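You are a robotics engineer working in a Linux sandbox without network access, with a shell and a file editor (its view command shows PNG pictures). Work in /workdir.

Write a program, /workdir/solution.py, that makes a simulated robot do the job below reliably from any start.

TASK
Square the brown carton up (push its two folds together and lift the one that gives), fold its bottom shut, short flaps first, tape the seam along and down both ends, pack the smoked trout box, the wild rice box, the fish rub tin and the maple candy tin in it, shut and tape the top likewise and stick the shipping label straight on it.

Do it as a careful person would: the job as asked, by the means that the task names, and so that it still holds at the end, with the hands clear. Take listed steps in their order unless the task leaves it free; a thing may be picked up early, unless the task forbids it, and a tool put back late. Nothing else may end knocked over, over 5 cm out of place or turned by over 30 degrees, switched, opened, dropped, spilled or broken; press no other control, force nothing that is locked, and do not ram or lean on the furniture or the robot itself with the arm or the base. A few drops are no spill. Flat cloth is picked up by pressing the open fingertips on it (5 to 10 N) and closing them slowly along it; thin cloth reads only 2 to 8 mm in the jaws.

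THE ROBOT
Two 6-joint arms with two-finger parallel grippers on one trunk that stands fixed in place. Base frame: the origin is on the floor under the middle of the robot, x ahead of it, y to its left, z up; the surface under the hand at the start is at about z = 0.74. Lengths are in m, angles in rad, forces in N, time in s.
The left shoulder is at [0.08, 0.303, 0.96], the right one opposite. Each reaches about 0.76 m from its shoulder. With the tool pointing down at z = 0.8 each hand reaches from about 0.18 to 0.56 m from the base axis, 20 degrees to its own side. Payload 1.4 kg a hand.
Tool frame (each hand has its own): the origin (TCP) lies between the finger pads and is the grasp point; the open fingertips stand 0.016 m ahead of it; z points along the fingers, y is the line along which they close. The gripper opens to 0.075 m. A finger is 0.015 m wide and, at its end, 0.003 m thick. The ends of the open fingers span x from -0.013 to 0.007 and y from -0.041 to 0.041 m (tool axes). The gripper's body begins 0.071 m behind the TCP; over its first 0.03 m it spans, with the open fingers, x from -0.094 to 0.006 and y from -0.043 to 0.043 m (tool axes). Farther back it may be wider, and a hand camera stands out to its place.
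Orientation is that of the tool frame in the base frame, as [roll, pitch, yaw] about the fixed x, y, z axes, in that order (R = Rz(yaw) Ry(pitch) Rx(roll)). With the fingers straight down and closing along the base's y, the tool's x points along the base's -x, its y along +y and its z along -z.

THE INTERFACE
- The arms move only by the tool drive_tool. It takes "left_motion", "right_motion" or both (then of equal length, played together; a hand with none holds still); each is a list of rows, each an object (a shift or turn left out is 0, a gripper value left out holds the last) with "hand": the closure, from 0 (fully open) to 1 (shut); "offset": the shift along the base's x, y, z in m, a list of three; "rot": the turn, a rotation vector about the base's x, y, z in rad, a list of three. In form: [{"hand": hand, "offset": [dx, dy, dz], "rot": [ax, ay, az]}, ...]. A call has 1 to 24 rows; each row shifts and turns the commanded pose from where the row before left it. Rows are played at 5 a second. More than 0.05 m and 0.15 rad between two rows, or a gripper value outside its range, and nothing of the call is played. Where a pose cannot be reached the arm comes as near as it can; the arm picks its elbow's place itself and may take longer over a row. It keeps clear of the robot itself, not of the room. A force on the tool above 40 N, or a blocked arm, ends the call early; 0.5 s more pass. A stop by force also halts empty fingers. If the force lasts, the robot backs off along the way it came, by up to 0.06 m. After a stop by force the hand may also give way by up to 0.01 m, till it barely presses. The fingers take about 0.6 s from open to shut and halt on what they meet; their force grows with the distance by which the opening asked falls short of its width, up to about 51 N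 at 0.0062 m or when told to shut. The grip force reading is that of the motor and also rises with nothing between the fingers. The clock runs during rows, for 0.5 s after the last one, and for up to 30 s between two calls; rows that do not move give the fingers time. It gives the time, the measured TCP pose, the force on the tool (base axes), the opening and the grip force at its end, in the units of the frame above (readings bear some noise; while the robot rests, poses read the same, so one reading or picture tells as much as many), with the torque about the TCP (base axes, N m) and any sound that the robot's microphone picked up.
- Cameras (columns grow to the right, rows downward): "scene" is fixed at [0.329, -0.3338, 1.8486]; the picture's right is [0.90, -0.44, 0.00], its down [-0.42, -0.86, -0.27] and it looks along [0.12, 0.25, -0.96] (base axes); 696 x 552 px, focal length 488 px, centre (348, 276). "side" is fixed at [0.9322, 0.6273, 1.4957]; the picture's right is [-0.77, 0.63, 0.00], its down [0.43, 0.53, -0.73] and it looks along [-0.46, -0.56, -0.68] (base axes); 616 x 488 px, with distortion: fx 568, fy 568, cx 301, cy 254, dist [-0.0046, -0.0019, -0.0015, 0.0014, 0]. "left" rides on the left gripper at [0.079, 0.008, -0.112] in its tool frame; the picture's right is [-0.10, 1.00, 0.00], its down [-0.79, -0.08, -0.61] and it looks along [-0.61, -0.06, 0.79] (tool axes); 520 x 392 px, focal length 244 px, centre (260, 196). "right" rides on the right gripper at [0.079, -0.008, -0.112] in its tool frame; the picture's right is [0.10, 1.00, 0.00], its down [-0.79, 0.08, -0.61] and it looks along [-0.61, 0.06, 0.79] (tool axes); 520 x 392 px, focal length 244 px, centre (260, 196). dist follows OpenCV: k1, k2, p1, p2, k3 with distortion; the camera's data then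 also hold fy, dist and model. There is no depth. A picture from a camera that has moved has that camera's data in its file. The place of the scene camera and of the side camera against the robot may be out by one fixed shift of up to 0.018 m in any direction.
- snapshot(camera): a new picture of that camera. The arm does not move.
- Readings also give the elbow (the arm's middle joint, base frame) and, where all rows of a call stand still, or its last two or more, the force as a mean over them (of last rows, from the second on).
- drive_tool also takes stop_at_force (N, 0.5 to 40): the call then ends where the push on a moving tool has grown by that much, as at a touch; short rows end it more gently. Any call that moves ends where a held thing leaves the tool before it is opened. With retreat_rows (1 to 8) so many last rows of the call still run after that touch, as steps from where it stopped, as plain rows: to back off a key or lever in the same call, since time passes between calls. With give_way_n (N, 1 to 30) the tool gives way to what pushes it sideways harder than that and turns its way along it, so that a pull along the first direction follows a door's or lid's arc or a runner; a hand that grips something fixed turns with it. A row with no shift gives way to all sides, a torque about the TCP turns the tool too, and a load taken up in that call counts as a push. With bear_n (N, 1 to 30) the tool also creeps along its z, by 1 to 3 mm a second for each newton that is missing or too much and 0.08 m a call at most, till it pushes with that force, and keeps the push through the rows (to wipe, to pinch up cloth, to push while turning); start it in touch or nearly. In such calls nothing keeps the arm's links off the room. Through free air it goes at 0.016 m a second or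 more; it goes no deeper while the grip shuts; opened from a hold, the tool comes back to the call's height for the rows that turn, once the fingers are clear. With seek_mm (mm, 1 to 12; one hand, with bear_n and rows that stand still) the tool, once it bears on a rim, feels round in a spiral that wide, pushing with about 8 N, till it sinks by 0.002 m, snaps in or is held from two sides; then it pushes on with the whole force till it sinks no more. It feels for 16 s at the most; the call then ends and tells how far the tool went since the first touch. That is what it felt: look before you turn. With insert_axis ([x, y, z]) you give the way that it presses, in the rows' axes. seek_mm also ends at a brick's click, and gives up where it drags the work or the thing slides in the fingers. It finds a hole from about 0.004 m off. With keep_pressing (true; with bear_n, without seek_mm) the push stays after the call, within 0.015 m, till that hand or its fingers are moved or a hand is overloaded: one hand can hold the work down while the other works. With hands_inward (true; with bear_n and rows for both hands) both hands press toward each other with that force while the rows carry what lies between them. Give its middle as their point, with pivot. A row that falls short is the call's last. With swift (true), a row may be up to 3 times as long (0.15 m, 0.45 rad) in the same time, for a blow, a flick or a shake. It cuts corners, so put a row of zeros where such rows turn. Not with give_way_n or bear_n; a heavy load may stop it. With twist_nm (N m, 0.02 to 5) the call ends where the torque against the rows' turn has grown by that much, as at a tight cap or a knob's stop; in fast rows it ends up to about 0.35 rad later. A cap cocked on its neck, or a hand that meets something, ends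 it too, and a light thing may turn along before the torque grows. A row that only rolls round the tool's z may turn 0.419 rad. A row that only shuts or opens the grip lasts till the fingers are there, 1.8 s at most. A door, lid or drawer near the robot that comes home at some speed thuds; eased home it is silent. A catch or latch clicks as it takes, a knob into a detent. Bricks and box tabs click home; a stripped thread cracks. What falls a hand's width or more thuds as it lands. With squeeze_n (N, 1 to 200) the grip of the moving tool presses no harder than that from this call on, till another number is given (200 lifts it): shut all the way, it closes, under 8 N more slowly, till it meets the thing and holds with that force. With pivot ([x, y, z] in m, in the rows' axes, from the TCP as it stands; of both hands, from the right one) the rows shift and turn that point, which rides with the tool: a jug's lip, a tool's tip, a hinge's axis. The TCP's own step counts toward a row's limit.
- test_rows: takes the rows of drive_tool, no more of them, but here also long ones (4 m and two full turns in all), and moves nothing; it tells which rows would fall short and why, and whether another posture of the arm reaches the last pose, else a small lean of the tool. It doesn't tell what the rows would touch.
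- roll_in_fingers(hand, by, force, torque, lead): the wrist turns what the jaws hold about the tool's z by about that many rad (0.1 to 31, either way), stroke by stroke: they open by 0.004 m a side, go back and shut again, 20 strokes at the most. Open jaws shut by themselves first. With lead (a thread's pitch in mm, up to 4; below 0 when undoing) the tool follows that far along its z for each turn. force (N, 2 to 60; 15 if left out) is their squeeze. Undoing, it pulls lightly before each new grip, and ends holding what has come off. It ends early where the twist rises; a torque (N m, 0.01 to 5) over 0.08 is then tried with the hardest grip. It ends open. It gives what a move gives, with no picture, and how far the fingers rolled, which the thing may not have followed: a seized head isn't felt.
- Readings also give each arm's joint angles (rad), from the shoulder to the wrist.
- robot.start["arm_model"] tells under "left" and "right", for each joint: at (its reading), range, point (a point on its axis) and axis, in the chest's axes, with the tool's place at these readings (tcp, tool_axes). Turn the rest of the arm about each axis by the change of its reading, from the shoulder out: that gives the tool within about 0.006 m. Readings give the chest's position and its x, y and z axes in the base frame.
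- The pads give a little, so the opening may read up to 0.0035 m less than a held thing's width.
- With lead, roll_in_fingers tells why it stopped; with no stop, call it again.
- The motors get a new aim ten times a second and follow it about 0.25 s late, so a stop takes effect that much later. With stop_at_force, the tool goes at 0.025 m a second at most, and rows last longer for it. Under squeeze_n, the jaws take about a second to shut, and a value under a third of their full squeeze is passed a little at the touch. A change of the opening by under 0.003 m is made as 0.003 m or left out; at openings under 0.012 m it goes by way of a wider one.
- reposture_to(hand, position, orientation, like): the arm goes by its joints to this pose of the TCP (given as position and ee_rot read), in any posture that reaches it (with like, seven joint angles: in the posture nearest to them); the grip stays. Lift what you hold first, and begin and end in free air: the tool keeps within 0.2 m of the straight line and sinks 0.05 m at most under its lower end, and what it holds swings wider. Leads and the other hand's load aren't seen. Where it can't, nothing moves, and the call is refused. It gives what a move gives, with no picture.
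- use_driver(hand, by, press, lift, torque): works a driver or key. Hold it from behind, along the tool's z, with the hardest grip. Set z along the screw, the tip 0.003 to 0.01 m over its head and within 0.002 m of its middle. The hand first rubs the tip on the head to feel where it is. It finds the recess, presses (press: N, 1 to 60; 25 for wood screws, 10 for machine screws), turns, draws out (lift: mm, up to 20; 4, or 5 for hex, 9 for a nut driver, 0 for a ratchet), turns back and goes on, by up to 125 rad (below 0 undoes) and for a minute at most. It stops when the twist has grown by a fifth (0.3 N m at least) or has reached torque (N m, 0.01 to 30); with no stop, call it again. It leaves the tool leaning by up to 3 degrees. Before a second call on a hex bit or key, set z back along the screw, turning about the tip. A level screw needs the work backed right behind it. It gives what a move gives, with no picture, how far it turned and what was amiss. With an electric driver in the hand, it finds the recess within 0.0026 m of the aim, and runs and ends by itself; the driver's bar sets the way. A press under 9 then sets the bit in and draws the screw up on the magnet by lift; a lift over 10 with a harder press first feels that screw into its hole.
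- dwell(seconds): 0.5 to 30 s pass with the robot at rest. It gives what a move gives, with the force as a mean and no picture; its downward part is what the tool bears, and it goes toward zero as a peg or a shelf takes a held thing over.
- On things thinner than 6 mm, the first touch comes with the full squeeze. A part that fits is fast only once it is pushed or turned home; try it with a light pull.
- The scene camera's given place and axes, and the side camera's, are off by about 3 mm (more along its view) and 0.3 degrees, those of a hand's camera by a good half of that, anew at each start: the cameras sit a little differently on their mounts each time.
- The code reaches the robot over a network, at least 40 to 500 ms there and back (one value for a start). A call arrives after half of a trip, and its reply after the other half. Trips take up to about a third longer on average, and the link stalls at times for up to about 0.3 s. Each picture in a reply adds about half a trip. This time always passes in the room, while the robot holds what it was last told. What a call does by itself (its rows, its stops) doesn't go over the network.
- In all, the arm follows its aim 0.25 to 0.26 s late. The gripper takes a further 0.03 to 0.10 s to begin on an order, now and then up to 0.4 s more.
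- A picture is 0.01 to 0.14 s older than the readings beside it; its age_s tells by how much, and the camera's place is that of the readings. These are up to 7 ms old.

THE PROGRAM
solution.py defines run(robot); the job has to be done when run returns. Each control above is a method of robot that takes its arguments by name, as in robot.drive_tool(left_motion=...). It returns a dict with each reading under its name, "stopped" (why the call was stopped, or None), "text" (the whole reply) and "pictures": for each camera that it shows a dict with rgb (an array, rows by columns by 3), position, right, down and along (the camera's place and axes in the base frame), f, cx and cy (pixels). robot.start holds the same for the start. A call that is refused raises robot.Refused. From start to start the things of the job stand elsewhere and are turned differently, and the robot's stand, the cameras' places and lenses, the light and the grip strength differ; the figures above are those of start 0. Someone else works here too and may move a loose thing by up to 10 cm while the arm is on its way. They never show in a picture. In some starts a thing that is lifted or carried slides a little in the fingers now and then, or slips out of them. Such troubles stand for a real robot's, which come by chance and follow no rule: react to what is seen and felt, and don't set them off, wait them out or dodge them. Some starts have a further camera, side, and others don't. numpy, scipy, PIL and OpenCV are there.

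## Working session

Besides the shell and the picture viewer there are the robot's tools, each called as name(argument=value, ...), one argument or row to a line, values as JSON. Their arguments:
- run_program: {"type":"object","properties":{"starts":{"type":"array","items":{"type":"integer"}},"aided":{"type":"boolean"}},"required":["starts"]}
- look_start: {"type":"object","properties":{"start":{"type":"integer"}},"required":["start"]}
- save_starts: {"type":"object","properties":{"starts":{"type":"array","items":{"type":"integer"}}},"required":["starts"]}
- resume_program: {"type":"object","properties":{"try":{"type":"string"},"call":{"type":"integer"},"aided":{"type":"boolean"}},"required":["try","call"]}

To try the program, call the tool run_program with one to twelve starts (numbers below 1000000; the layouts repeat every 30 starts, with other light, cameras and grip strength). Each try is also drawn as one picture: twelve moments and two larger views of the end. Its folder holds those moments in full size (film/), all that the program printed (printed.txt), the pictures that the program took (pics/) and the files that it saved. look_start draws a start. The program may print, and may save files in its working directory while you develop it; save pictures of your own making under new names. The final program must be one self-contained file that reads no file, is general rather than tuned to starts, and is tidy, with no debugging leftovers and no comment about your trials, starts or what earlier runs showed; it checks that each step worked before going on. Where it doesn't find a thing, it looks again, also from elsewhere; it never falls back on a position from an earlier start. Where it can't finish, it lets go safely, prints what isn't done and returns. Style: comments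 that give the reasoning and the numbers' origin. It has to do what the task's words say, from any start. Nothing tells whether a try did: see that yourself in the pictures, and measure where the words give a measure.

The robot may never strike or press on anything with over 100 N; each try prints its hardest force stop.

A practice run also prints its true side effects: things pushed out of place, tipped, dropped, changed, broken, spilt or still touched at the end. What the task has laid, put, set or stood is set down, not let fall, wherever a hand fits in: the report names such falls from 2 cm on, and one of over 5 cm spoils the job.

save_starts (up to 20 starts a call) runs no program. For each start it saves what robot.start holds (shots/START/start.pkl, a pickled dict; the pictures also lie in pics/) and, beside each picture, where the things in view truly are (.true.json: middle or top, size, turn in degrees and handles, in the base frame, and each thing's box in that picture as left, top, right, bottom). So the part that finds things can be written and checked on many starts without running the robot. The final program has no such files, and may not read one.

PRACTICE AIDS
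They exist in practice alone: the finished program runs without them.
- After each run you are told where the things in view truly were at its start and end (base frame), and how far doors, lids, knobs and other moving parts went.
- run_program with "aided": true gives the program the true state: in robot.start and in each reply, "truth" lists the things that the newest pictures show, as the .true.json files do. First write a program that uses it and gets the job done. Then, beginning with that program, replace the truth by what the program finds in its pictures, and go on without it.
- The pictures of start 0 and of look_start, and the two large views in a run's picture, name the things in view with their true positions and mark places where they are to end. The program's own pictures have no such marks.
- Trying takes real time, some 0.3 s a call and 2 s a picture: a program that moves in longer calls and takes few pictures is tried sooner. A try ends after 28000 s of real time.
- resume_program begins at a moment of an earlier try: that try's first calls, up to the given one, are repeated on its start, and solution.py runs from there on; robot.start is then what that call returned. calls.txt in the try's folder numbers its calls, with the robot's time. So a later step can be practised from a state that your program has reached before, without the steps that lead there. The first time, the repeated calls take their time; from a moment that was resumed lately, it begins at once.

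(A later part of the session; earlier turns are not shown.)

```bash
cd /workdir && cat lib.py core.py
```

```text
import numpy as np, cv2, json, os, pickle
from scipy.spatial.transform import Rotation as Rot
np.set_printoptions(precision=4,suppress=True,linewidth=160)
D=np.pi/180
def log(*a):
    with open('log.txt','a') as f: print(*a,file=f)
X,Y,Z=np.eye(3)
def V(*a): return np.array(a,float)
def unit(v): v=np.asarray(v,float); return v/np.linalg.norm(v)
def rot(axis,a): return Rot.from_rotvec(np.asarray(axis,float)*a).as_matrix()
def rvec(R): return Rot.from_matrix(R).as_rotvec()
def frame(z,x=None,y=None):
    z=unit(z)
    if x is not None:
        x=np.asarray(x,float); x=unit(x-z*(x@z)); y=np.cross(z,x)
    else:
        y=np.asarray(y,float); y=unit(y-z*(y@z)); x=np.cross(y,z)
    return np.stack([x,y,z],1)
DOWN=frame(-Z,x=-X)
def down(yaw=0,pitch=0,roll=0):
    """yaw about z; pitch>0 fingers lean forward (away along the yawed x); roll>0 fingers lean to the left"""
    return rot(Z,yaw*D)@rot(X,roll*D)@rot(Y,-pitch*D)@DOWN
R0=V([0,0,1],[0,1,0],[-1,0,0])
SIDE={'left':1,'right':-1}
LO=V(-2.5,-1.536,-1.536,-1.536,-1.536,-2.059); HI=V(2.5,2.059,1.483,1.536,1.536,2.059)
def canon(h,q):
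    s=SIDE[h]; return V(-s*q[0],q[1],q[3]-np.pi/2,q[4],s*(q[5]-np.pi/2),-s*q[6])
def uncanon(h,a):
    s=SIDE[h]; return [-s*a[0],a[1],0.0,a[2]+np.pi/2,a[3],s*a[4]+np.pi/2,-s*a[5]]
def fk(h,a,full=False):
    R=rot(Z,a[0]); S=V(.06,.3*SIDE[h],.96)+R@V(.02,0,0)
    R=R@rot(Y,a[1]); E=S+R@V(0,0,.264)
    R=R@rot(Y,a[2]); F=E+R@V(.245,0,.06)
    R=R@rot(Y,a[3]); W=F+R@V(.074,0,0)
    R=R@rot(Z,a[4])@rot(X,a[5])@R0
    P=W+R@V(.044,0,.1663)
    return (P,R,S,E,F,W) if full else (P,R)
def wrap(a): return (a+np.pi)%(2*np.pi)-np.pi
def ik(h,P,R):
    """returns canonical joints, margin (rad; <0 = out of range)"""
    W=P-R@V(.044,0,.1663)-V(.06,.3*SIDE[h],.96)
    a1=np.arctan2(W[1],W[0]); M=rot(Z,-a1)@R@R0.T
    a5=np.arcsin(np.clip(M[1,0],-1,1)); p=np.arctan2(-M[2,0],M[0,0]); a6=np.arctan2(-M[1,2],M[1,1])
    r=np.hypot(W[0],W[1])-.02-.074*np.cos(p); z=W[2]+.074*np.sin(p)
    l1,l2=.264,np.hypot(.245,.06); d=np.hypot(r,z)
    c=(d*d-l1*l1-l2*l2)/(2*l1*l2); e=np.arccos(np.clip(c,-1,1))
    a2=np.arctan2(r,z)-np.arctan2(l2*np.sin(e),l1+l2*np.cos(e)); a3=e-np.arctan2(.245,.06)
    a=V(a1,a2,a3,wrap(p-a2-a3),a5,a6)
    m=min((a-LO).min(),(HI-a).min(),e-.25 if c<1 else -.25-(c-1))
    return a,m
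def project(c,P):
    d=np.asarray(P,float)-c['position']
    z=d@c['along']; x=d@c['right']/z; y=d@c['down']/z
    if 'dist' in c:
        k1,k2,p1,p2,k3=c['dist']; r2=x*x+y*y; k=1+k1*r2+k2*r2*r2+k3*r2**3
        x,y=x*k+2*p1*x*y+p2*(r2+2*x*x), y*k+p1*(r2+2*y*y)+2*p2*x*y
    return np.stack([c['cx']+c['f']*x,c['cy']+c.get('fy',c['f'])*y],-1)
def ray(c,uv):
    uv=np.asarray(uv,float)
    return c['along']+((uv[...,0]-c['cx'])/c['f'])[...,None]*c['right']+((uv[...,1]-c['cy'])/c.get('fy',c['f']))[...,None]*c['down']
def onz(c,uv,z):
    r=ray(c,uv); return c['position']+r*((z-c['position'][2])/r[...,2])[...,None]
def loadpic(path):
    c=json.load(open(path.replace('.png','.json')))
    c={k:(np.array(v) if isinstance(v,list) else v) for k,v in c.items()}
    c['rgb']=cv2.imread(path)[:,:,::-1].copy()
    return c
class Bot:
    def __init__(s,robot,state=None):
        s.robot=robot; s.r=robot.start; s.truth={}; s.n=0
        s.cmd={h:s.pose(h) for h in SIDE}; s.note(robot.start)
        if state:
            st=pickle.load(open(state,'rb')); s.cmd=st['cmd']; s.n=st['n']; s.mem=st.get('mem',{})
        else: s.mem={}
    def save(s,name=None):
        pickle.dump({'cmd':s.cmd,'n':s.n,'mem':s.mem,'truth':s.truth,'r':{k:v for k,v in s.r.items() if k.startswith(('left','right','time'))}},open(name or 'state_%03d.pkl'%s.n,'wb'))
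    def note(s,r):
        for t in r.get('truth',[]): s.truth[t['name'].replace('brown carton ','')]=t
    def pose(s,h): return V(*s.r[h+'_position']),Rot.from_euler('xyz',s.r[h+'_ee_rot']).as_matrix()
    def force(s,h): return V(*s.r[h+'_contact_force'])
    def width(s,h): return s.r[h+'_grip_width']
    def call(s,name,**k):
        r=getattr(s.robot,name)(**k); s.n+=1; s.note(r)
        if 'time' in r: s.r=r
        return r
    def snap(s,cam):
        r=s.call('snapshot',camera=cam); s.save(); return r['pictures'][cam]
    def play(s,paths,**k):
        """paths: {hand:[(P,R,grip or None),...]} of equal length, one entry a row"""
        n=len(next(iter(paths.values())))
        for h,p in paths.items():
            w=min((ik(h,P,R)[1],i) for i,(P,R,g) in enumerate(p))
            if w[0]<0: log('  !ik',h,w,ik(h,*p[w[1]][:2])[0])
        for i0 in range(0,n,24):
            args={}
            for h,p in paths.items():
                rows=[];P0,Q0=s.cmd[h]
                for P,R,g in p[i0:i0+24]:
                    row={'offset':[float(v) for v in P-P0],'rot':[float(v) for v in rvec(R@Q0.T)]}
                    if g is not None: row['hand']=float(g)
                    rows.append(row);P0,Q0=P,R
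                s.cmd[h]=(P0,Q0); args[h+'_motion']=rows
            r=s.call('drive_tool',**args,**k)
            extra=[l for l in r['text'].split('\n') if not l.startswith(('time','left_','right_','chest','stops so far','left joints','right joints'))]
            if extra: log('  >>',extra)
            if r['stopped'] or 'out of reach' in r['text']:
                log('  STOP',r['stopped'])
                for h in paths: s.cmd[h]=s.pose(h)
                s.save(); return r['stopped'] or 'short'
            s.save()
    def go(s,left=None,right=None,step=.04,turn=.14,**k):
        """each of left/right: list of waypoints (P,R,grip); None keeps; both advance together"""
        W={h:(w if isinstance(w,list) else [w]) for h,w in (('left',left),('right',right)) if w is not None}
        cur={h:s.cmd[h] for h in W}; paths={h:[] for h in W}
        for i in range(max(map(len,W.values()))):
            nxt={};n=1
            for h,w in W.items():
                e=tuple(w[i] if i<len(w) and w[i] is not None else ())+(None,)*3
                P=cur[h][0] if e[0] is None else np.asarray(e[0],float); R=cur[h][1] if e[1] is None else e[1]
                nxt[h]=(P,R,e[2]); n=max(n,int(np.ceil(np.linalg.norm(P-cur[h][0])/step-1e-6)),int(np.ceil(np.linalg.norm(rvec(R@cur[h][1].T))/turn-1e-6)))
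            for h,(P,R,g) in nxt.items():
                P0,Q0=cur[h]; w=rvec(R@Q0.T)
                paths[h]+=[(P0+(P-P0)*j/n,rot(w,j/n)@Q0,g) for j in range(1,n+1)]; cur[h]=(P,R)
        return s.play(paths,**k)
    def show(s,tag='',hands=('left','right')):
        o='[%d t=%.0f] %s'%(s.n,s.r['time'],tag)
        for h in hands:
            P,R=s.pose(h); o+=' | %s %s e%s r%s F%s w%.4f'%(h[0],P.round(3),((P-s.cmd[h][0])*1000).round().astype(int),(rvec(R@s.cmd[h][1].T)/D).round().astype(int),s.force(h).round().astype(int),s.width(h))
        log(o)
    def carton(s):
        t=s.truth; c=t.get('brown carton')
        o='   carton %s yaw %s tilt %s z%s'%(c['centre'],c['yaw'],c['tilt'],c['foot_top_z']) if c else ''
        o+=' walls '+' '.join('%s%s'%(w[0],t.get(w+' wall',{}).get('now')) for w in ('left','back','right'))
        for e in ('bottom','top'): o+=' %s '%e+' '.join('%s%s'%(w[0],t.get('%s %s flap'%(w,e),{}).get('now')) for w in ('left','right','front','back'))
        log(o)
def camat(h,C,target,up):
    """tool pose that puts the hand camera at C looking at target, picture's down opposite to up"""
    s=SIDE[h]; Rc=np.stack([V(-.10*s,1,0),V(-.79,-.08*s,-.61),V(-.61,-.06*s,.79)],1); Rc=frame(Rc[:,2],x=Rc[:,0])
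    R=frame(np.asarray(target)-C,y=-np.asarray(up,float))@Rc.T
    return C-R@V(.079,.008*s,-.112),R
def clampR(h,p,lean=55):
    s=SIDE[h]; u=V(np.cos(p*D),0,-np.sin(p*D)); z=-s*Y*np.sin(lean*D)+u*np.cos(lean*D)
    return frame(z,x=s*Y)
def clamp(c,p,half,g=0,lean=55):
    o={}
    for h,s in SIDE.items():
        R=clampR(h,p,lean); o[h]=(c+s*Y*half-R@V(-.013,0,.016),R,g)
    return o
def both(ws): return {h:[w[h] for w in ws] for h in SIDE}

ROLLER=V(.226,-.040,0)
def gunR(m,th):
    th=th*D; xg=-(np.cos(th)*m+np.sin(th)*Z); yg=np.cos(th)*Z-np.sin(th)*m
    return np.stack([xg,yg,np.cross(xg,yg)],1)
def hv(a): return V(np.cos(a*D),np.sin(a*D),0)
def settle(b,n=2,gain=1.,tol=.002,**want):
    """want: hand=(P,R): shift the command till the reading is there"""
    for i in range(n):
        w={}
        for h,(P,R) in want.items():
            p,r=b.pose(h); e=P-p; a=rvec(R@r.T)
            if np.linalg.norm(e)>tol or np.linalg.norm(a)>.025: w[h]=(b.cmd[h][0]+gain*e,rot(a,gain)@b.cmd[h][1])
        if not w: return
        b.go(**w)
def others(b,skip=('flap','wall','carton','box','tin','inside')):
    for k,t in b.truth.items():
        if not any(w in k for w in skip): log('    ',{a:v for a,v in t.items() if a not in('box',)})
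def jac(h,a):
    P,R=fk(h,a); J=np.zeros((6,6))
    for i in range(6):
        p,r=fk(h,a+1e-5*np.eye(6)[i]); J[:,i]=np.r_[p-P,rvec(r@R.T)]/1e-5
    return J
from lib import *
KP=V(80,80,80,10,10,10); FR=V(.0045,.009,.008,.008,.009,.007)
class Hand:
    def __init__(s,name,pose):
        s.name=name; s.P,s.R=pose; s.sent=pose; s.push=np.zeros(3); s.at=V(0,0,.012); s.carry=(0,np.zeros(3)); s.lash=np.zeros(6); s.trim=np.zeros(6)
        s.q=ik(name,*pose)[0]
    def aim(s,P,R,push):
        q,m=ik(s.name,P,R); s.worst=min(s.worst,m)
        s.lash=np.clip(s.lash+(q-s.q)/.002,-1,1); s.q=q; s.P,s.R,s.push=P,R,push
        w,com=s.carry
        W=np.r_[push+w*Z,np.cross(R@s.at,push)+np.cross(R@com,w*Z)]
        c=q+jac(s.name,q).T@W/KP+FR*s.lash+s.trim
        return fk(s.name,np.clip(c,LO+.005,HI-.005))
class Rig(Bot):
    def __init__(s,robot,state=None):
        Bot.__init__(s,robot,state)
        if 'hands' in s.mem: s.h=s.mem['hands']
        else:
            s.h=s.mem['hands']={h:Hand(h,s.pose(h)) for h in SIDE}
            for h in SIDE: s.h[h].sent=s.cmd[h]
        if state:
            s.truth={**pickle.load(open(state,'rb')).get('truth',{}),**s.truth}
    def move(s,left=None,right=None,step=.03,turn=.11,hold=0,**k):
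        """waypoints (P,R,grip,push)"""
        W={h:(w if isinstance(w,list) else [w]) for h,w in (('left',left),('right',right)) if w is not None}
        paths={h:[] for h in W}
        for h in W: s.h[h].worst=9
        for i in range(max(map(len,W.values()))):
            nxt={};n=1
            for h,w in W.items():
                H=s.h[h]; e=tuple(w[i] if i<len(w) and w[i] is not None else ())+(None,)*4
                P=H.P if e[0] is None else np.asarray(e[0],float); R=H.R if e[1] is None else e[1]; F=H.push if e[3] is None else np.asarray(e[3],float)
                nxt[h]=(H.P,H.R,H.push,P,R,F,e[2])
                n=max(n,int(np.ceil(max(np.linalg.norm(P-H.P)/step,np.linalg.norm(rvec(R@H.R.T))/turn,np.linalg.norm(F-H.push)/2)-1e-6)))
            for h,(P0,R0_,F0,P,R,F,g) in nxt.items():
                w=rvec(R@R0_.T)
                paths[h]+=[s.h[h].aim(P0+(P-P0)*j/n,rot(w,j/n)@R0_,F0+(F-F0)*j/n)+(g,) for j in range(1,n+1)]
        for h in W:
            if s.h[h].worst<0: log('  !! ik',h,s.h[h].worst)
            paths[h]+=paths[h][-1:]*hold
        r=s.rows(paths,**k)
        if r:
            for h in W: s.here(h)
            s.save()
            if not k.get('stop_at_force'): raise Exception('stopped')
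        return r
    def rows(s,paths,keep=False,**k):
        import re
        todo=[{h:p[i] for h,p in paths.items()} for i in range(len(next(iter(paths.values()))))]
        while todo:
            args={h+'_motion':[] for h in paths}; cur=dict(s.cmd); used=[]; i=0
            while i<len(todo) and len(used)<24:
                n=max(1,*[int(np.ceil(max(np.linalg.norm(P-cur[h][0])/.049,np.linalg.norm(rvec(R@cur[h][1].T))/.148))) for h,(P,R,g) in todo[i].items()])
                for h,(P,R,g) in todo[i].items():
                    d=(P-cur[h][0])/n; w=rvec(R@cur[h][1].T)/n; row={'offset':d.tolist(),'rot':w.tolist()}
                    if g is not None: row['hand']=float(g)
                    args[h+'_motion'].append(row); cur[h]=(cur[h][0]+d,rot(w,1)@cur[h][1])
                used.append(i); i+=n==1
            r=s.call('drive_tool',**args,**k); s.cmd=cur
            extra=[l for l in r['text'].split('\n') if not l.startswith(('time','left_','right_','chest','stops so far','left joints','right joints'))]
            if extra: log('  >>',extra)
            if r['stopped'] or 'out of reach' in r['text']:
                for h in paths: s.cmd[h]=s.pose(h)
                if r['stopped'] and 'held thing left' in r['stopped'] and not keep:
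                    i=used[int(re.search(r'row (\d+)',r['stopped']).group(1))-1]
                else: s.save(); return r['stopped'] or 'short'
            todo=todo[i:]; s.save()
    def here(s,h):
        H=s.h[h]; H.P,H.R=s.pose(h); H.q=ik(h,H.P,H.R)[0]; H.push=np.zeros(3); H.lash*=0; H.trim*=0
    def settle(s,*hands,n=2,tol=.002):
        for i in range(n):
            w={}
            for h in hands:
                H=s.h[h]; P,R=s.pose(h)
                if np.linalg.norm(P-H.P)<tol and np.linalg.norm(rvec(R@H.R.T))<.015: continue
                e=H.q-ik(h,P,R)[0]; big=abs(e)>.002
                H.lash=np.where(big,np.sign(e),H.lash); H.trim+=np.where(big,.8*e,0); w[h]=[()]
            if not w: return
            s.move(**w)
    def show(s,tag='',hands=('left','right')):
        o='[%d t=%.0f] %s'%(s.n,s.r['time'],tag)
        for h in hands:
            P,R=s.pose(h); H=s.h[h]; o+=' | %s %s e%s r%s F%s w%.4f'%(h[0],P.round(3),((P-H.P)*1000).round().astype(int),(rvec(R@H.R.T)/D).round().astype(int),s.force(h).round().astype(int),s.width(h))
        log(o)
def tipat(p,R,tip=(-.003,0,.016)): return p-R@V(*tip)
```

```bash
cd /workdir && cat st.py fl.py gn.py cap.py crop.py l py; cat solution.py; echo ------; cat runs/050_start0/solution.py; echo -----; cat runs/049_start0/solution.py
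```

```text
from core import *
TZ=.74
O=np.zeros(3)
TIP=V(.002,0,.016)
def park(b):
    b.move(left=[(V(.30,.36,.97),down(10,10),None,O)],right=[(V(.30,-.36,.97),down(-10,10),None,O)],step=.045,turn=.14)
def look(b):
    b.snap('scene'); b.snap('side')
def cpose(b):
    c=b.truth['brown carton']; return V(*c['centre'][:2],TZ),c['yaw']+90
def square(b,o,h):
    H=rot(Z,h*D); a=H@Y
    RL=H@down(10,8,-32); RR=H@down(-10,8,25); fl=-Z*2
    for w in (.015,.010,.020):
        g=1-w/.075; tip=V(.002,w/2+.003,.016); z0=(w+.006)*np.sin(25*D)
        def L(d,z,F): return (tipat(o+a*(.113+d)+Z*z,RL,TIP),RL,1,F)
        def Rr(phi,r,F,dz=0): return (tipat(o-a*(.11+r*np.cos(phi*D))+Z*(z0+r*np.sin(phi*D)+dz),RR,tip),RR,g,F)
        b.move(left=[L(.012,.06,O),L(.012,.02,O)],right=[Rr(0,.173,O,.06),Rr(0,.173,O,.02)]); b.settle('left','right')
        b.move(left=[L(.012,0,fl),L(0,0,fl),L(0,0,fl-a*6)],right=[Rr(0,.173,fl),Rr(0,.161,fl),Rr(0,.161,a*6+fl)],step=.008); b.show('push')
        for phi,r,N in ((6,.161,8),(7,.161,13),(7,.161,20),(15,.161,9),(35,.161,7)):
            b.move(left=[L(0,0,fl-a*N)],right=[Rr(phi,r,a*N+Z*(.6+.06*N))],step=.01); b.show(phi); b.carton()
        if b.truth['left wall']['now']>15: break
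        b.move(left=[L(0,0,fl-a*3),L(0,0,fl),L(.012,.02,O)],right=[Rr(0,.161,a*3),Rr(0,.161,O),Rr(0,.173,O,.02)],step=.015)
        o,h=cpose(b)
    else: raise Exception('not opened')
    for phi,r,N in ((60,.155,5),(80,.15,3.5),(100,.148,3)):
        b.move(left=[L(0,0,fl-a*N)],right=[Rr(phi,r,a*N+Z*.5)],step=.012); b.show(phi); b.carton()
    b.move(right=[Rr(106,.150,a*3-Z*3)],step=.01)
    b.move(left=[L(.012,0,O),L(.06,.06,O),L(.14,.18,O)]); b.show(); b.carton()
    for phi in (120,133):
        b.move(right=[Rr(phi,.155,a*2.5-Z*4)],step=.012); b.show(phi); b.carton()
    b.move(right=[Rr(phi,.155,a*2.5-Z*4)],hold=3)
    b.move(right=[Rr(120,.158,a*1.5-Z*2),Rr(105,.16,a*1-Z),Rr(90,.16,O),Rr(75,.162,O),Rr(60,.2,O),Rr(60,.24,O)],step=.015); b.show(); b.carton()
def pinchR(h,e,a,flip):
    return rot(Z,h*D)@rot(Y,e*D)@frame(hv(a),y=flip*Z)
def standpath(o,h,goal,hg,a,flip,yo=-.03):
    """list of (P,R)"""
    def at(E,hh,rho,e,back=0):
        H=rot(Z,hh*D); R=pinchR(hh,e,a,flip)
        return (E+H@(rot(Y,rho*D)@V(-.181,yo,.162)+rot(Y,e*D)@V(-.055,0,0))-back*R[:,2],R)
    E0=o+hv(h)*.131; E1=goal-hv(hg)*.08-yo*hv(hg+90)*.5
    pre=[at(E0,h,0,28,.06),at(E0,h,0,28)]
    path=[at(E0+(E1-E0)*f+Z*z,h+(hg-h)*f,rho,e) for f,rho,e,z in ((.1,12,40,0),(.25,25,52,0),(.45,40,66,0),(.7,55,78,.002),(1,68,85,.008),(1,68,85,0),(1,76,85,-.001),(1,84,86,-.001),(1,90,87,-.001))]
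    post=[at(E1,hg,90,87,.06)]
    return pre,path,post
def tube(b):
    t=b.truth; c=t['brown carton']
    log('   tube',c['centre'],c['yaw'],c['tilt'],'walls',t['left wall']['now'],'ax',t['left wall']['axis'],' B',[t.get(w+' bottom flap',{}).get('now') for w in ('left','right','front','back')],' T',[t.get(w+' top flap',{}).get('now') for w in ('left','right','front','back')])
def standup(b,o,h,goal,hg):
    pre,path,post=standpath(o,h,goal,hg,45,-1)
    P,R=pre[0]
    b.move(right=[(b.h['right'].P+Z*.06,None,0),(P+V(0,-.03,.09),R,0),pre[0]]); b.settle('right')
    b.move(right=[pre[1]],step=.015); b.show('at flap'); tube(b); b.snap('side')
    b.move(right=[(None,None,1)]); b.show('pinch'); tube(b)
    for i,p in enumerate(path):
        b.move(right=[p],step=.02,turn=.08); b.show(i,['right']); tube(b)
        if i in (2,4): b.snap('side')
    b.move(right=[(None,None,.5)]); b.move(right=post); tube(b)
def tubepose(b):
    t=b.truth; l,r=V(*t['left wall']['centre']),V(*t['right wall']['centre']); c=(l+r)/2; d=l-r
    return V(c[0],c[1],c[2]+.0505),np.arctan2(d[1],d[0])/D-90
def shortflaps(b,c,h,e=.03):
    H=rot(Z,h*D)
    def at(hand,th,r,F=0,gap=0):
        s=SIDE[hand]; R=H@down(-90*s,np.interp(th,(0,15,70),(65,65,30))); u=-s*H@Y
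        n=u*np.cos(th*D)-Z*np.sin(th*D); d=u*np.sin(th*D)+Z*np.cos(th*D)
        return (tipat(c-Z*.004-u*(.11+e*.1)-s*e*H@X+d*r-n*(.004+gap),R,V(-.005,0,.016)),R,1,n*F)
    def two(*ks,**k): b.move(**{hd:[at(hd,*a) for a in ks] for hd in SIDE},**k)
    two((0,.06,0,.06),(0,.06,0,.015),step=.04,turn=.14); b.settle('left','right'); b.show('out'); tube(b)
    for th in (3,8,14,20,30,45,70,90,110,125,135):
        two((th,.06,min(th,60)*D*.25/.06),step=.012); b.show(th); tube(b)
        if th in(20,70,135): b.snap('side')
        if abs(b.truth['left wall']['now']-90)>22: return
    b.call('dwell',seconds=3); tube(b)
    two((110,.06,1),(90,.06),(60,.06),(30,.09),step=.015); tube(b)
    b.call('dwell',seconds=5); tube(b)
def shape(b):
    """centre of the upper rim, heading of the long axis - 90, heading of the short walls"""
    c,h=tubepose(b); t=b.truth
    d=V(*t['back wall']['centre'])-V(*t['brown carton']['centre'])
    return c,h,np.arctan2(d[1],d[0])/D
from st import *
class Flap:
    def __init__(s,c,h,name,hand,t=0,pitch=20):
        """name: left/right (short), near/far (long); t: shift along the hinge towards the hand's own side"""
        s.hand=hand; s.h=h; sd=SIDE[hand]
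        s.u=hv(h+{'left':-90,'right':90,'near':0,'far':180}[name]); short=name in SIDE
        s.m=c-s.u*(.11 if short else .0805)+(-Z*.003 if short else hv(h+90)*sd*t)
        s.R=down(h if short else h-90*sd,pitch); s.axis=np.cross(Z,s.u); s.M=.33 if short else .45
    def pinch(s,g,up=0,th=0,r=.063):
        Q=rot(s.axis,th*D); return (s.m+Q@Z*r+Z*up,Q@s.R,g,O)
    def push(s,th,lean,w=.055,r=.058,F=None,up=0):
        Q=rot(s.axis,th*D); R=rot(s.axis,-lean*D)@s.R; n=Q@s.u
        tip=V(0,-np.sign(R[:,1]@s.u)*w/2,.016)
        if F is None: F=min(th,39)/39*s.M/r
        return (tipat(s.m+Q@Z*r-n*.003+Z*up,R,tip),R,1-w/.075,n*F)
def slean(th): return np.interp(th,(0,20,50,100,125),(5,10,20,20,10))
def clamp(f,z,w,out,F=0):
    """outer pad `out` outside the hinge, tips z above it"""
    R=down(f.h,10)
    return (tipat(f.m+f.u*(w/2-out)+Z*z-hv(f.h)*.018,R,V(0,0,.016)),R,1-w/.075,-Z*F)
def foldshort(b,f,dbg=False):
    hd=f.hand
    b.move(**{hd:[f.push(0,5,r=.062)]})
    path=((15,10,.062,1.5),(30,14,.062,2.5),(45,18,.062,3),(60,20,.062,3),(75,20,.062,3),(90,20,.06,3),(105,18,.058,3.5),(120,12,.056,4))
    b.move(**{hd:[f.push(t,ln,r=r,F=F) for t,ln,r,F in path]},step=.012,hold=8); tube(b)
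    b.move(**{hd:[f.push(t,ln,r=.056,F=0) for t,ln in ((100,15),(80,15))]+[f.push(70,10,F=0,up=.03),clamp(f,.045,.075,.014)]},step=.02); b.settle(hd); tube(b)
    b.move(**{hd:[clamp(f,-.0415,.075,.014,3)]},step=.015); b.show('deep',[hd]); tube(b)
    b.move(**{hd:[clamp(f,-.0415,w,o,2) for w,o in ((.06,.011),(.045,.008),(.033,.005),(.0235,.003))]},step=.005); b.show('sq',[hd]); tube(b)
def unclamp(b,f):
    b.move(**{f.hand:[clamp(f,-.04,.045,.008),clamp(f,-.035,.07,.014),clamp(f,.02,.07,.014),clamp(f,.10,.07,.014)]},step=.02)
def recal(b,f):
    """hinge from the pinch reading"""
    P,R=b.pose(f.hand); f.m=f.m+f.u*((P-f.m)@f.u)
from fl import *
GS=.03
def gunpose(b):
    g=b.truth['blue tape gun']; return V(*g['handles'][0]),g['yaw']
def grab(b,H,yaw,flip,up=.09):
    P=H+hv(yaw)*GS; R=down(yaw+180*flip)
    mid=[(P+Z*up,down(20),.2,O)] if flip else []
    b.move(right=mid+[(P+Z*up,R,.2,O)],step=.045,turn=.14); b.settle('right')
    b.move(right=[(P,R,.2)]); b.move(right=[(None,None,1)])
    b.h['right'].carry=(4.2,V(.07 if flip else -.07,0,0))
def drop(b,H,yaw,flip,up=.09,lift=.03):
    P=H+hv(yaw)*GS; R=down(yaw+180*flip)
    b.move(right=[(P+Z*lift,R)],step=.02,turn=.1); b.settle('right'); b.move(right=[(P,R)],step=.012)
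    b.h['right'].carry=(0,O); b.move(right=[(P,R)]); b.move(right=[(None,None,.2)]); b.move(right=[(P+Z*up,R)])
def gtool(p,m,al,F=O):
    G=gunR(m,al); return p+G@(V(GS,0,0)-ROLLER),G@down(180),None,F
def roller(b):
    P,R=b.pose('right'); G=R@down(180).T; return P+G@(ROLLER-V(GS,0,0)),G
def gshow(b,c,h,tag=''):
    p,G=roller(b); d=rot(Z,-h*D)@(p-c); m=hv(h+90)
    log('[%d t=%.0f] %s roller(mm, across/along/up)'%(b.n,b.r['time'],tag),(d*1000).round().astype(int),'al %.0f'%(np.arctan2(-G[2,0],-G[:,0]@m)/D),'F',b.force('right').round().astype(int),'w %.4f'%b.width('right'),'L',b.pose('left')[0].round(3))
from lib import *
def links(h,P,R):
    a,m=ik(h,P,R); P,R,S,E,F,W=fk(h,a,True)
    Ra=rot(Z,a[0])@rot(Y,a[1]+a[2]); E2=E+Ra@V(.06,0,.06)
    t=lambda *v:P+R@V(*v)
    return m,[(V(S[0],S[1],.88),S),(S,E),(E,E2),(E2,F),(F,W),(W,t(-.044,0,-.08)),(t(-.07,0,-.085),t(-.02,0,-.085)),(t(-.03,0,-.06),t(-.005,0,-.02))],t(.09,0,-.115)
T=np.linspace(0,1,7)[:,None]
def pts(L): return np.concatenate([a+(b-a)*T for a,b in L])
def gap(A,B):
    d=np.linalg.norm(A[:,None]-B[None],axis=2); i,j=np.unravel_index(d.argmin(),d.shape); return d[i,j],i//7,j//7
import sys,cv2,numpy as np,glob,os
# usage: crop.py run cols scale x0 y0 x1 y1 [pattern ...]
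run=sys.argv[1]
run=sorted(glob.glob('/workdir/runs/*'))[-1] if run=='last' else glob.glob('/workdir/runs/%s*'%run)[0]
cols=int(sys.argv[2]); sc=float(sys.argv[3]); x0,y0,x1,y1=map(int,sys.argv[4:8]); pats=sys.argv[8:] or ['*']
fs=[]
for p in pats: fs+=[f for f in sorted(glob.glob(run+'/'+(p if '/' in p else 'pics/'+p)+'.png')) if not os.path.basename(f).startswith('000')]
ims=[]
for f in fs:
    im=cv2.resize(cv2.imread(f)[y0:y1,x0:x1],None,fx=sc,fy=sc,interpolation=cv2.INTER_CUBIC if sc>1 else cv2.INTER_AREA); cv2.putText(im,os.path.basename(f)[:-4],(3,14),0,.5,(0,255,255),1); ims.append(im)
H=max(i.shape[0] for i in ims);W=max(i.shape[1] for i in ims)
o=np.zeros((H*((len(ims)+cols-1)//cols),W*cols,3),np.uint8)
for k,i in enumerate(ims): o[k//cols*H:k//cols*H+i.shape[0],k%cols*W:k%cols*W+i.shape[1]]=i
cv2.imwrite('/workdir/v/m.png',o); print(run,len(ims),o.shape)
#!/bin/bash
./last ${1:-240} | sed 's/ax \[[^]]*\]//; s/  T \[.*//' | awk '/^   tube/{printf " ##%s", substr($0,8); next}{printf "\n%s",$0}END{print ""}'
#!/bin/bash
PYTHONPATH=/workdir:$PYTHONPATH python3 "$@"
import sys; sys.path.insert(0,'/workdir')
from gn import *
def run(robot):
  try:
    b=Rig(robot,'/workdir/runs/049_start0/state_128.pkl')
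    c,h=V(.457,-.045,.924),11; m=hv(h+90)
    def go(s,z,al,Fm,Fz):
        b.move(right=[gtool(c+m*s+Z*z,m,al,m*Fm+Z*Fz)],step=.012,turn=.06); gshow(b,c,h,(s,z)); tube(b)
    go(-.12,-.055,122,0,0); go(-.117,-.055,122,4.5,0); go(-.117,-.025,122,4.5,0); b.snap('scene')
    go(-.117,-.025,122,6,0); go(-.117,-.01,122,6,0); b.snap('scene'); others(b)
    go(-.117,0,120,6,0)
    go(-.112,.009,112,4,-4); go(-.10,.012,100,1,-7); go(-.06,.012,85,.5,-7); go(-.02,.012,80,.5,-7); b.snap('scene')
  except Exception:
    import traceback; log(traceback.format_exc()[-300:])
------
import sys; sys.path.insert(0,'/workdir')
from gn import *
def run(robot):
  try:
    b=Rig(robot,'/workdir/runs/049_start0/state_128.pkl')
    c,h=V(.457,-.045,.924),11; m=hv(h+90)
    def go(s,z,al,Fm,Fz):
        b.move(right=[gtool(c+m*s+Z*z,m,al,m*Fm+Z*Fz)],step=.012,turn=.06); gshow(b,c,h,(s,z)); tube(b)
    go(-.124,-.055,128,0,0); go(-.124,-.055,128,4,0)
    go(-.124,-.04,128,4,1); go(-.124,-.02,128,4,2); go(-.124,0,125,4,2); b.snap('scene')
    go(-.12,.009,110,4,-1); go(-.112,.012,90,3,-5); go(-.09,.012,75,3,-6); b.snap('scene'); go(-.06,.012,70,3,-6); go(-.04,.012,70,3,-6); b.snap('scene'); b.snap('side')
  except Exception:
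    import traceback; log(traceback.format_exc()[-300:])
-----
import sys; sys.path.insert(0,'/workdir')
from gn import *
def run(robot):
  try:
    b=Rig(robot,'/workdir/runs/048_start0/state_102.pkl')
    H,yaw=gunpose(b); log(H,yaw)
    grab(b,H,yaw,0); b.show('grab',['right'])
    b.move(right=[(b.h['right'].P+Z*.03,None)],step=.015); b.show('up',['right'])
    drop(b,V(.485,-.27,.769),-73,0); b.snap('scene'); others(b); tube(b)
    H,yaw=gunpose(b); grab(b,H,yaw,1)
    c,h=V(.457,-.045,.924),11; m=hv(h+90)
    b.move(right=[(b.h['right'].P+Z*.12,None)],step=.02); b.show('up',['right'])
    b.h['right'].at=V(.196,.04,0)
    b.move(right=[gtool(c-m*.30-Z*.05,m,70),gtool(c-m*.16-Z*.055,m,125)],step=.03,turn=.1); b.settle('right'); gshow(b,c,h,'pre'); b.snap('side'); b.snap('scene'); others(b); tube(b)
  except Exception:
    import traceback; log(traceback.format_exc()[-300:])
```

```bash
cd /workdir && for r in 022 030 042 044 047 048; do echo "=== $r"; cat runs/${r}_start0/solution.py; done; cat runs/051_start0/solution.py; cat runs/052_start0/solution.py;
```

```text
=== 022
import sys; sys.path.insert(0,'/workdir')
from st import *
def run(robot):
  try:
    b=Rig(robot); park(b); look(b)
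    square(b,*cpose(b))
    b.move(left=[(V(.30,.36,.97),down(10,10))]); look(b)
    standup(b,*cpose(b),V(.43,.02,TZ),0)
    park(b); look(b); tube(b)
  except Exception:
    import traceback; log(traceback.format_exc()[-400:])
=== 030
import sys; sys.path.insert(0,'/workdir')
from st import *
def run(robot):
  try:
    b=Rig(robot,'/workdir/runs/022_start0/state_041.pkl')
    P=b.h['right'].P
    b.move(right=[(P+V(0,-.04,.045),None),(P+V(-.07,-.12,.06),down(0,25))]); look(b); tube(b)
    c,h,hs=shape(b); log(c,h,hs)
    def at(hand,hs,th,lean,r,w,g,up=0,F=0):
        s=SIDE[hand]; u=-s*hv(hs+90); m=c+s*hv(h+90)*.11
        R=down(hs,20,s*lean); d=u*np.sin(th*D)+Z*np.cos(th*D); n=u*np.cos(th*D)-Z*np.sin(th*D)
        tip=V(0,s*w/2,.016 if w else 0)
        return (tipat(m+d*r+Z*up-(n*.002 if w else 0),R,tip),R,g,n*F)
    def two(*ks,**k): b.move(**{hd:[at(hd,*a) for a in ks] for hd in SIDE},**k)
    two((hs,0,0,.065,0,.4,.045),step=.04); b.settle('left','right')
    two((hs,0,0,.065,0,.4)); two((hs,0,0,.065,0,1)); b.show('pinch'); tube(b)
    two((h-3,0,0,.065,0,1)); b.show('shear'); tube(b); log(shape(b))
    two((h-3,10,10,.065,0,1,0,1)); b.show('10'); tube(b); b.snap('side')
    w=.025;g=1-w/.075
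    two((h,14,0,.055,w,g,0,1.5)); b.show('open'); tube(b)
    for th,lean in ((22,-5),(32,-10),(45,-15),(60,-15),(75,-15),(90,-15),(110,-12),(125,-8),(135,-5)):
        two((h,th,lean,.055,w,g,0,min(th,50)*D*.35/.055),step=.012); b.show(th); tube(b)
        if th in(45,135): b.snap('side')
        if abs(b.truth['left wall']['now']-90)>22: return
    b.call('dwell',seconds=3); tube(b)
    two((h,110,-12,.055,w,g,0,2),(h,90,-15,.055,w,g),(h,60,-15,.06,w,g),(h,60,-15,.06,w,g,.06),step=.015); tube(b)
    b.call('dwell',seconds=5); tube(b); b.snap('side')
  except Exception:
    import traceback; log(traceback.format_exc()[-400:])
=== 042
import sys; sys.path.insert(0,'/workdir')
from fl import *
def run(robot):
  try:
    b=Rig(robot,'/workdir/runs/030_start0/state_049.pkl')
    h=-1; c=V(.4175,.044,.9215)
    L=Flap(c,h,'left','left'); R=Flap(c,h,'right','right')
    b.move(right=[R.pinch(1,th=-6)])
    foldshort(b,L); foldshort(b,R); unclamp(b,L); tube(b)
    c,h,_=shape(b)
    N=Flap(c,h,'near','left',.06,25)
    b.move(left=[N.pinch(.4,.05)],step=.04); b.settle('left'); b.move(left=[N.pinch(.4)]); b.move(left=[N.pinch(1)])
    unclamp(b,R); tube(b)
    c,h,_=shape(b)
    F=Flap(c,h,'far','right',.06,25)
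    b.move(right=[F.push(0,-15,F=0,up=.06)],step=.04); b.settle('right'); b.move(right=[F.push(-4,-15,F=0)])
    for th in (15,30,45,60,75,90):
        P,Q,g,N_=F.push(th,np.interp(th,(0,60),(-15,0)))
        b.move(right=[(P,Q,g,N_*.7)],left=[(None,None,None,-N_*V(1,1,0)*np.interp(th,(15,60),(.5,.1)))],step=.012); b.show(th); tube(b)
        if th in (90,): b.snap('side')
        if th>=60 and b.truth['back bottom flap']['now']<35: return
    for th in (0,15,30,45,60,75,90):
        b.move(left=[N.push(th,np.interp(th,(0,40,90),(5,12,0)),w=.042)],step=.012); b.show(th); tube(b)
    b.snap('side')
  except Exception:
    import traceback; log(traceback.format_exc()[-300:])
=== 044
import sys; sys.path.insert(0,'/workdir')
from fl import *
def run(robot):
  try:
    b=Rig(robot,'/workdir/runs/042_start0/state_073.pkl')
    c,h,_=shape(b)
    b.move(right=[(V(.40,-.22,1.03),down(30,35),None,O)])
    N=Flap(c,h,'near','left',.06,45)
    b.move(left=[(None,None,.5)]); b.move(left=[N.pinch(.5)]); b.settle('left'); b.move(left=[N.pinch(1)]); tube(b)
    c,h=V(.46,-.04,.9215),15
    N=Flap(c,h,'near','left',.06,45)
    b.move(left=[N.pinch(1)],step=.012,turn=.05); b.settle('left'); b.show('moved'); tube(b)
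    c,h,_=shape(b); log(c,h)
    F=Flap(c,h,'far','right',.06,25)
    b.move(right=[F.push(-12,-30,F=0,up=.05)],step=.04); b.settle('right'); b.move(right=[F.push(-8,-30,F=0)]); b.show('far'); tube(b)
    for th,f in ((8,4),(15,7),(22,8),(30,8),(45,7),(60,7),(75,7),(90,7)):
        P,Q,g,N_=F.push(th,np.interp(th,(0,30,70),(-30,-25,-10)),r=.062,F=f)
        b.move(right=[(P,Q,g,N_)],left=[(None,None,None,-N_*V(1,1,0)*np.interp(th,(22,60),(.8,.2)))],step=.012); b.show(th); tube(b)
        if th>=45 and b.truth['back bottom flap']['now']<25: return
    b.move(right=[F.push(90,-10,w=w,r=.062,F=8) for w in (.04,.025,.012,0)],left=[(None,None,None,O)],step=.006); b.show('shut'); tube(b); b.snap('side')
    for th in (10,20,30,40,50):
        P,Q,g,_=N.pinch(1,0,th)
        b.move(left=[(P,Q,g,-Z*2)],step=.012); b.show(th); tube(b)
    b.snap('side')
  except Exception:
    import traceback; log(traceback.format_exc()[-300:])
=== 047
import sys; sys.path.insert(0,'/workdir')
from fl import *
def run(robot):
  try:
    b=Rig(robot,'/workdir/runs/044_start0/state_082.pkl')
    c,h=V(.459,-.041,.9215),15
    N=Flap(c,h,'near','left',.06,45)
    F=Flap(c,h,'far','right',.06,25)
    for th,f in ((8,4),(15,8),(25,10),(35,10),(50,10),(70,10),(90,10)):
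        P,Q,g,N_=F.push(th,np.interp(th,(0,30,80),(-30,-22,0)),r=.065,F=f,w=.05)
        b.move(right=[(P,Q,g,N_)],left=[(None,None,None,-N_*V(1,1,0)*np.interp(th,(22,60),(.9,.6)))],step=.012); b.show(th); tube(b)
        if th>=50 and b.truth['back bottom flap']['now']<35: return
    b.move(right=[F.push(90,3,w=w,r=.062,F=9) for w in (.04,.025,.012,0)],left=[(None,None,None,O)],step=.006); b.show('shut'); tube(b); b.snap('side')
    for th in (15,30,40,50):
        P,Q,g,_=N.pinch(1,0,th)
        b.move(left=[(P,Q,g,-Z*4)],step=.012); b.show(th); tube(b)
    N.m=N.m-hv(h+90)*.011
    def p(f,th,ln,w,r,N): 
        P,Q,g,_=f.push(th,ln,w=w,r=r,F=0); n=rot(f.axis,min(th+10,90)*D)@f.u
        return P,Q,g,n*N
    for k in ((50,-45,.01,.054,8),(53,-35,.025,.056,10),(60,-22,.04,.058,10),(75,-10,.042,.06,10),(90,0,.042,.06,16)):
        b.move(left=[p(N,*k)],step=.012); b.show(k[0]); tube(b)
    b.move(right=[(None,None,None,O),(b.h['right'].P+V(0,-.03,.05),down(60,30),None),(V(.40,-.28,.98),down(0,15),0)]); b.show('away'); tube(b)
    b.snap('side'); b.snap('scene')
  except Exception:
    import traceback; log(traceback.format_exc()[-300:])
=== 048
import sys; sys.path.insert(0,'/workdir')
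from fl import *
def run(robot):
  try:
    b=Rig(robot,'/workdir/runs/047_start0/state_089.pkl')
    c,h=V(.455,-.043,.9215),14
    N=Flap(c,h,'near','left',.06,45)
    F=Flap(c,h,'far','right',.06,35)
    def p(f,th,ln,w,r,N): 
        P,Q,g,_=f.push(th,ln,w=w,r=r,F=0); n=rot(f.axis,min(th+5,90)*D)@f.u
        return P,Q,g,n*N
    b.move(right=[p(F,90,ln,w,.062,12) for w,ln in ((.04,0),(.025,-3),(.012,-8),(0,-15))],left=[(None,None,None,O)],step=.006); b.show('shut'); tube(b)
    for th in (15,30,45,58):
        P,Q,g,_=N.pinch(1,0,th,r=.066)
        b.move(left=[(P,Q,g,-Z*2)],step=.012); b.show(th); tube(b)
    N.m=N.m-hv(h+90)*.011
    for k in ((58,-52,.01,.056,9),(62,-38,.025,.058,11),(72,-22,.04,.06,11),(85,-8,.042,.06,11),(90,0,.042,.06,18)):
        b.move(left=[p(N,*k)],step=.012); b.show(k[0]); tube(b)
    b.move(right=[(None,None,None,O),(b.h['right'].P+V(-.02,-.03,.04),down(60,30),None),(V(.40,-.28,.98),down(0,15),0)]); b.show('away'); tube(b)
    b.snap('side'); b.snap('scene')
  except Exception:
    import traceback; log(traceback.format_exc()[-300:])
import sys; sys.path.insert(0,'/workdir')
from gn import *
def run(robot):
  try:
    b=Rig(robot,'/workdir/runs/050_start0/state_142.pkl')
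    c,h=V(.457,-.045,.924),11; m=hv(h+90)
    def go(s,z,al,Fm,Fz):
        b.move(right=[gtool(c+m*s+Z*z,m,al,m*Fm+Z*Fz)],step=.012,turn=.06); gshow(b,c,h,(s,z)); tube(b)
    go(-.01,.012,80,0,-6)
    P=b.h['left'].P
    b.move(left=[(None,None,None,O),(P+m*.03+Z*.015,None),(P+m*.14+Z*.03,None),(V(.36,.42,.98),down(10,15))]); b.snap('side'); tube(b)
    go(.03,.012,65,.5,-6); go(.07,.012,50,.5,-5); go(.10,.012,40,.5,-4); b.snap('side')
    go(.115,.009,30,0,-3); go(.124,-.003,15,-2,-2); go(.124,-.025,5,-2.5,-1); b.snap('side'); go(.124,-.05,0,-2.5,-1); b.snap('side')
  except Exception:
    import traceback; log(traceback.format_exc()[-300:])
import sys; sys.path.insert(0,'/workdir')
from gn import *
def run(robot):
  try:
    b=Rig(robot,'/workdir/runs/051_start0/state_150.pkl')
    c,h=V(.457,-.045,.924),11; m=hv(h+90)
    def go(s,z,al,Fm,Fz):
        b.move(right=[gtool(c+m*s+Z*z,m,al,m*Fm+Z*Fz)],step=.012,turn=.06); gshow(b,c,h,(s,z)); tube(b)
    go(.12,.008,25,.5,-2); go(.135,0,10,.5,-1); go(.135,-.02,0,0,-1); b.snap('side'); go(.128,-.03,-5,-.5,-1); go(.128,-.05,-8,-.5,-1); b.snap('side')
    go(.128,-.055,10,-.5,-1); go(.128,-.055,25,-.5,-1); b.snap('side');go(.13,-.06,40,-.5,-1);  b.snap('side')
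    go(.17,-.06,40,0,0);  b.snap('side')
  except Exception:
    import traceback; log(traceback.format_exc()[-300:])
```

View /workdir/start0/pics/000_scene.png

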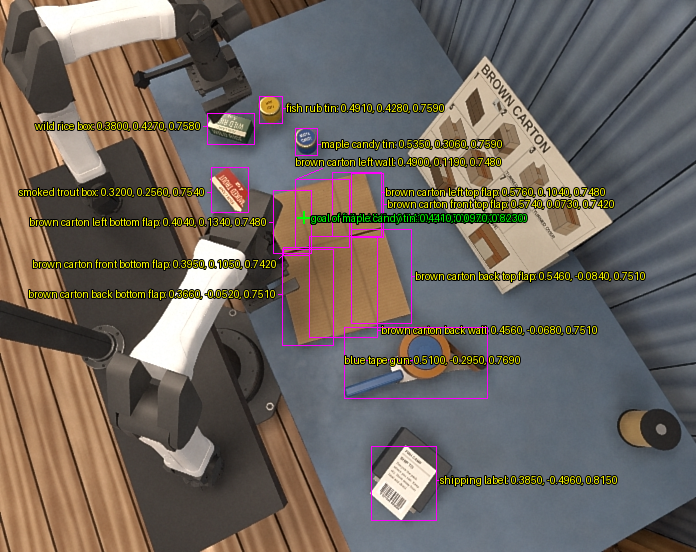

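```bash
cd /workdir && cat search3.py; cat last; cat runs/054_start0/log.txt | cut -c1-200 | head -40; ls v | head -50
```

```text
from lib import *
import itertools,sys
PTS=np.array([[.125,.03,-.095],[.125,-.03,-.095],[.125,0,-.15],[-.094,.043,-.071],[-.094,-.043,-.071],[0.006,.043,-.071],[0.006,-.043,-.071],[-.08,.035,-.17],[-.08,-.035,-.17],[-.01,.035,-.17],[-.01,-.035,-.17],[-.044,0,-.21]])
def graspR(flip,al,ga): return rot(X,-ga*D)@rot(Y,-al*D)@down(flip)   # ga>0: hand on the gun's +y side; al>0: from behind
def tool(roller,G,Rt,s): return roller+G@(V(s,0,0)-ROLLER),G@Rt
def clear(P,R):
    p=PTS@R.T+P
    if p[:,2].min()<.76: return False
    if ((p[:,0]<.17)&(p[:,2]<.91)).any() or (p[:,0]<.10).any(): return False
    if ((p[:,0]>.62+.36*(p[:,2]-.74))&(p[:,2]<1.02)&(abs(p[:,1])<.25)).any(): return False
    return True
if __name__=='__main__':
  hand=sys.argv[1]; res=[]
  for flip,al,ga in itertools.product((0,180),(-25,0,25,45),(-40,-20,0,20,40)):
    Rt=graspR(flip,al,ga); s=.02
    if (PTS@Rt.T)[:,2].min()<-.02: continue
    best=[]
    for psi in range(0,360,15):
        m=hv(psi)
        for cx,cy in itertools.product((.36,.42,.48),(-.14,-.06,.02,.10,.18)):
            out=[]
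            for top in (.845,.928):
                c=V(cx,cy,top)
                keys=[(c+m*.122-Z*.04,(5,)),(c-m*.122-Z*.04,(95,110)),(c-m*.11+Z*.012,(85,70)),(c+Z*.012,(70,50,30)),(c+m*.11+Z*.012,(30,10))]
                ms=[]
                for p,ths in keys:
                    b=-1
                    for th in ths:
                        P,R=tool(p,gunR(m,th),Rt,s)
                        if clear(P,R): b=max(b,ik(hand,P,R)[1])
                    ms.append(b)
                    if b<0: break
                out.append((min(ms),np.round(ms,2).tolist()))
                if b<0: break
            if len(out)==2 and min(o[0] for o in out)>0: best.append((round(min(o[0] for o in out),2),psi,cx,cy))
    best.sort(reverse=True)
    if best:
        pick=[yw for yw in range(-180,180,15) if ik(hand,V(.40,.3*SIDE[hand],.769),rot(Z,yw*D)@Rt)[1]>.05]
        print(hand,flip,al,ga,'n',len(best),[tuple(map(float,b)) for b in best[:2]],'psi',sorted({b[1] for b in best}),'pickyaw',[y for y in pick if abs(y)<=90])
#!/bin/bash
n=$(ls /workdir/runs | tail -1 | cut -d_ -f1); for d in /workdir/runs/${n}_*; do echo $d; cat $d/log.txt | sed 's/ bottom l.*//' | cut -c1-${1:-220}; cat $d/printed.txt | tail -15; done
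[129 t=227] (-0.12, -0.055) roller(mm, across/along/up) [   2 -120  -55] al 123 F [ 3 -1 -6] w 0.0217 L [0.433 0.013 0.929]
   tube [0.377, -0.061, 0.871] -79.0 90 walls 90.2 ax [0.0, 0.0, 1.0]  B [95.3, 95.8, 90.6, 90.5]  T [-0.0, -0.0, 0.9, 1.9]
[130 t=228] (-0.117, -0.055) roller(mm, across/along/up) [  -3 -114  -54] al 123 F [ 3 -7 -4] w 0.0217 L [0.433 0.013 0.929]
   tube [0.377, -0.061, 0.871] -79.0 90 walls 90.2 ax [0.0, 0.0, 1.0]  B [95.3, 95.8, 90.6, 90.5]  T [-0.0, -0.0, 0.9, 1.9]
[131 t=230] (-0.117, -0.025) roller(mm, across/along/up) [  -4 -114  -29] al 122 F [ 0 -3 -6] w 0.0217 L [0.433 0.013 0.929]
   tube [0.377, -0.061, 0.871] -79.0 90 walls 90.2 ax [0.0, 0.0, 1.0]  B [95.3, 95.8, 90.6, 90.5]  T [-0.0, -0.0, 0.9, 1.9]
  >> ['heard: rip']
[133 t=231] (-0.117, -0.025) roller(mm, across/along/up) [  -4 -113  -29] al 123 F [ 0 -4 -5] w 0.0217 L [0.433 0.013 0.929]
   tube [0.377, -0.061, 0.871] -79.0 90 walls 90.2 ax [0.0, 0.0, 1.0]  B [95.3, 95.8, 90.6, 90.5]  T [-0.0, -0.0, 0.9, 1.9]
  >> ['heard: rip']
[134 t=232] (-0.117, -0.01) roller(mm, across/along/up) [  -4 -113  -17] al 122 F [ 2 -4 -7] w 0.0217 L [0.433 0.013 0.929]
   tube [0.377, -0.061, 0.871] -79.0 90 walls 90.1 ax [0.0, 0.0, 1.0]  B [95.3, 95.8, 90.6, 90.5]  T [-0.0, -0.0, 0.9, 1.9]
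     {'name': 'shipping label', 'centre': [0.385, -0.496, 0.815], 'size': [0.076, 0.114, 0.0], 'yaw': -65.0, 'tilt': 0, 'foot_top_z': [0.814, 0.816]}
     {'name': 'blue tape gun', 'centre': [0.502, -0.279, 0.992], 'size': [0.307, 0.125, 0.058], 'yaw': 98.0, 'tilt': 91, 'foot_top_z': [0.827, 1.158], 'handles': [[0.505, -0.31, 1.083]]}
     {'name': 'label feeder', 'centre': [0.409, -0.485, 0.777], 'size': [0.12, 0.118, 0.075], 'yaw': -65.0, 'tilt': 0, 'foot_top_z': [0.74, 0.815]}
  >> ['heard: rip']
[136 t=234] (-0.117, 0) roller(mm, across/along/up) [  -4 -112   -5] al 121 F [ 0 -6 -7] w 0.0217 L [0.433 0.013 0.929]
   tube [0.377, -0.061, 0.871] -79.0 90 walls 90.1 ax [0.0, 0.0, 1.0]  B [95.3, 95.8, 90.6, 90.5]  T [-0.0, -0.0, 0.9, 1.9]
  >> ['heard: rip']
[137 t=236] (-0.112, 0.009) roller(mm, across/along/up) [ -23 -111  -27] al 112 F [ 1 -4 -7] w 0.0217 L [0.433 0.013 0.929]
   tube [0.377, -0.061, 0.871] -79.0 90 walls 90.1 ax [0.0, 0.0, 1.0]  B [95.3, 95.8, 90.6, 90.5]  T [-0.0, -0.0, 0.9, 1.9]
  >> ['heard: snap']
[138 t=238] (-0.1, 0.012) roller(mm, across/along/up) [ -53 -110  -58] al 98 F [ 1 -2 -8] w 0.0217 L [0.433 0.013 0.929]
   tube [0.377, -0.061, 0.871] -79.0 90 walls 90.1 ax [0.0, 0.0, 1.0]  B [95.3, 95.8, 90.6, 90.5]  T [-0.0, -0.0, 0.9, 1.9]
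[139 t=240] (-0.06, 0.012) roller(mm, across/along/up) [ -58 -106  -61] al 78 F [-1 -4 -5] w 0.0217 L [0.433 0.013 0.929]
   tube [0.376, -0.061, 0.871] -79.0 90 walls 90.1 ax [0.0, 0.0, 1.0]  B [95.3, 95.8, 90.6, 90.5]  T [-0.0, -0.0, 1.2, 1.9]
[140 t=242] (-0.02, 0.012) roller(mm, across/along/up) [ -57 -105  -52] al 68 F [ -2 -11  -7] w 0.0217 L [0.434 0.013 0.931]
   tube [0.376, -0.057, 0.875] -79.0 90 walls 90.1 ax [-0.01, 0.03, 1.0]  B [95.3, 95.8, 90.6, 90.3]  T [-0.0, -0.0, 1.2, 1.9]
a.png
b.png
c.png
m.png
```

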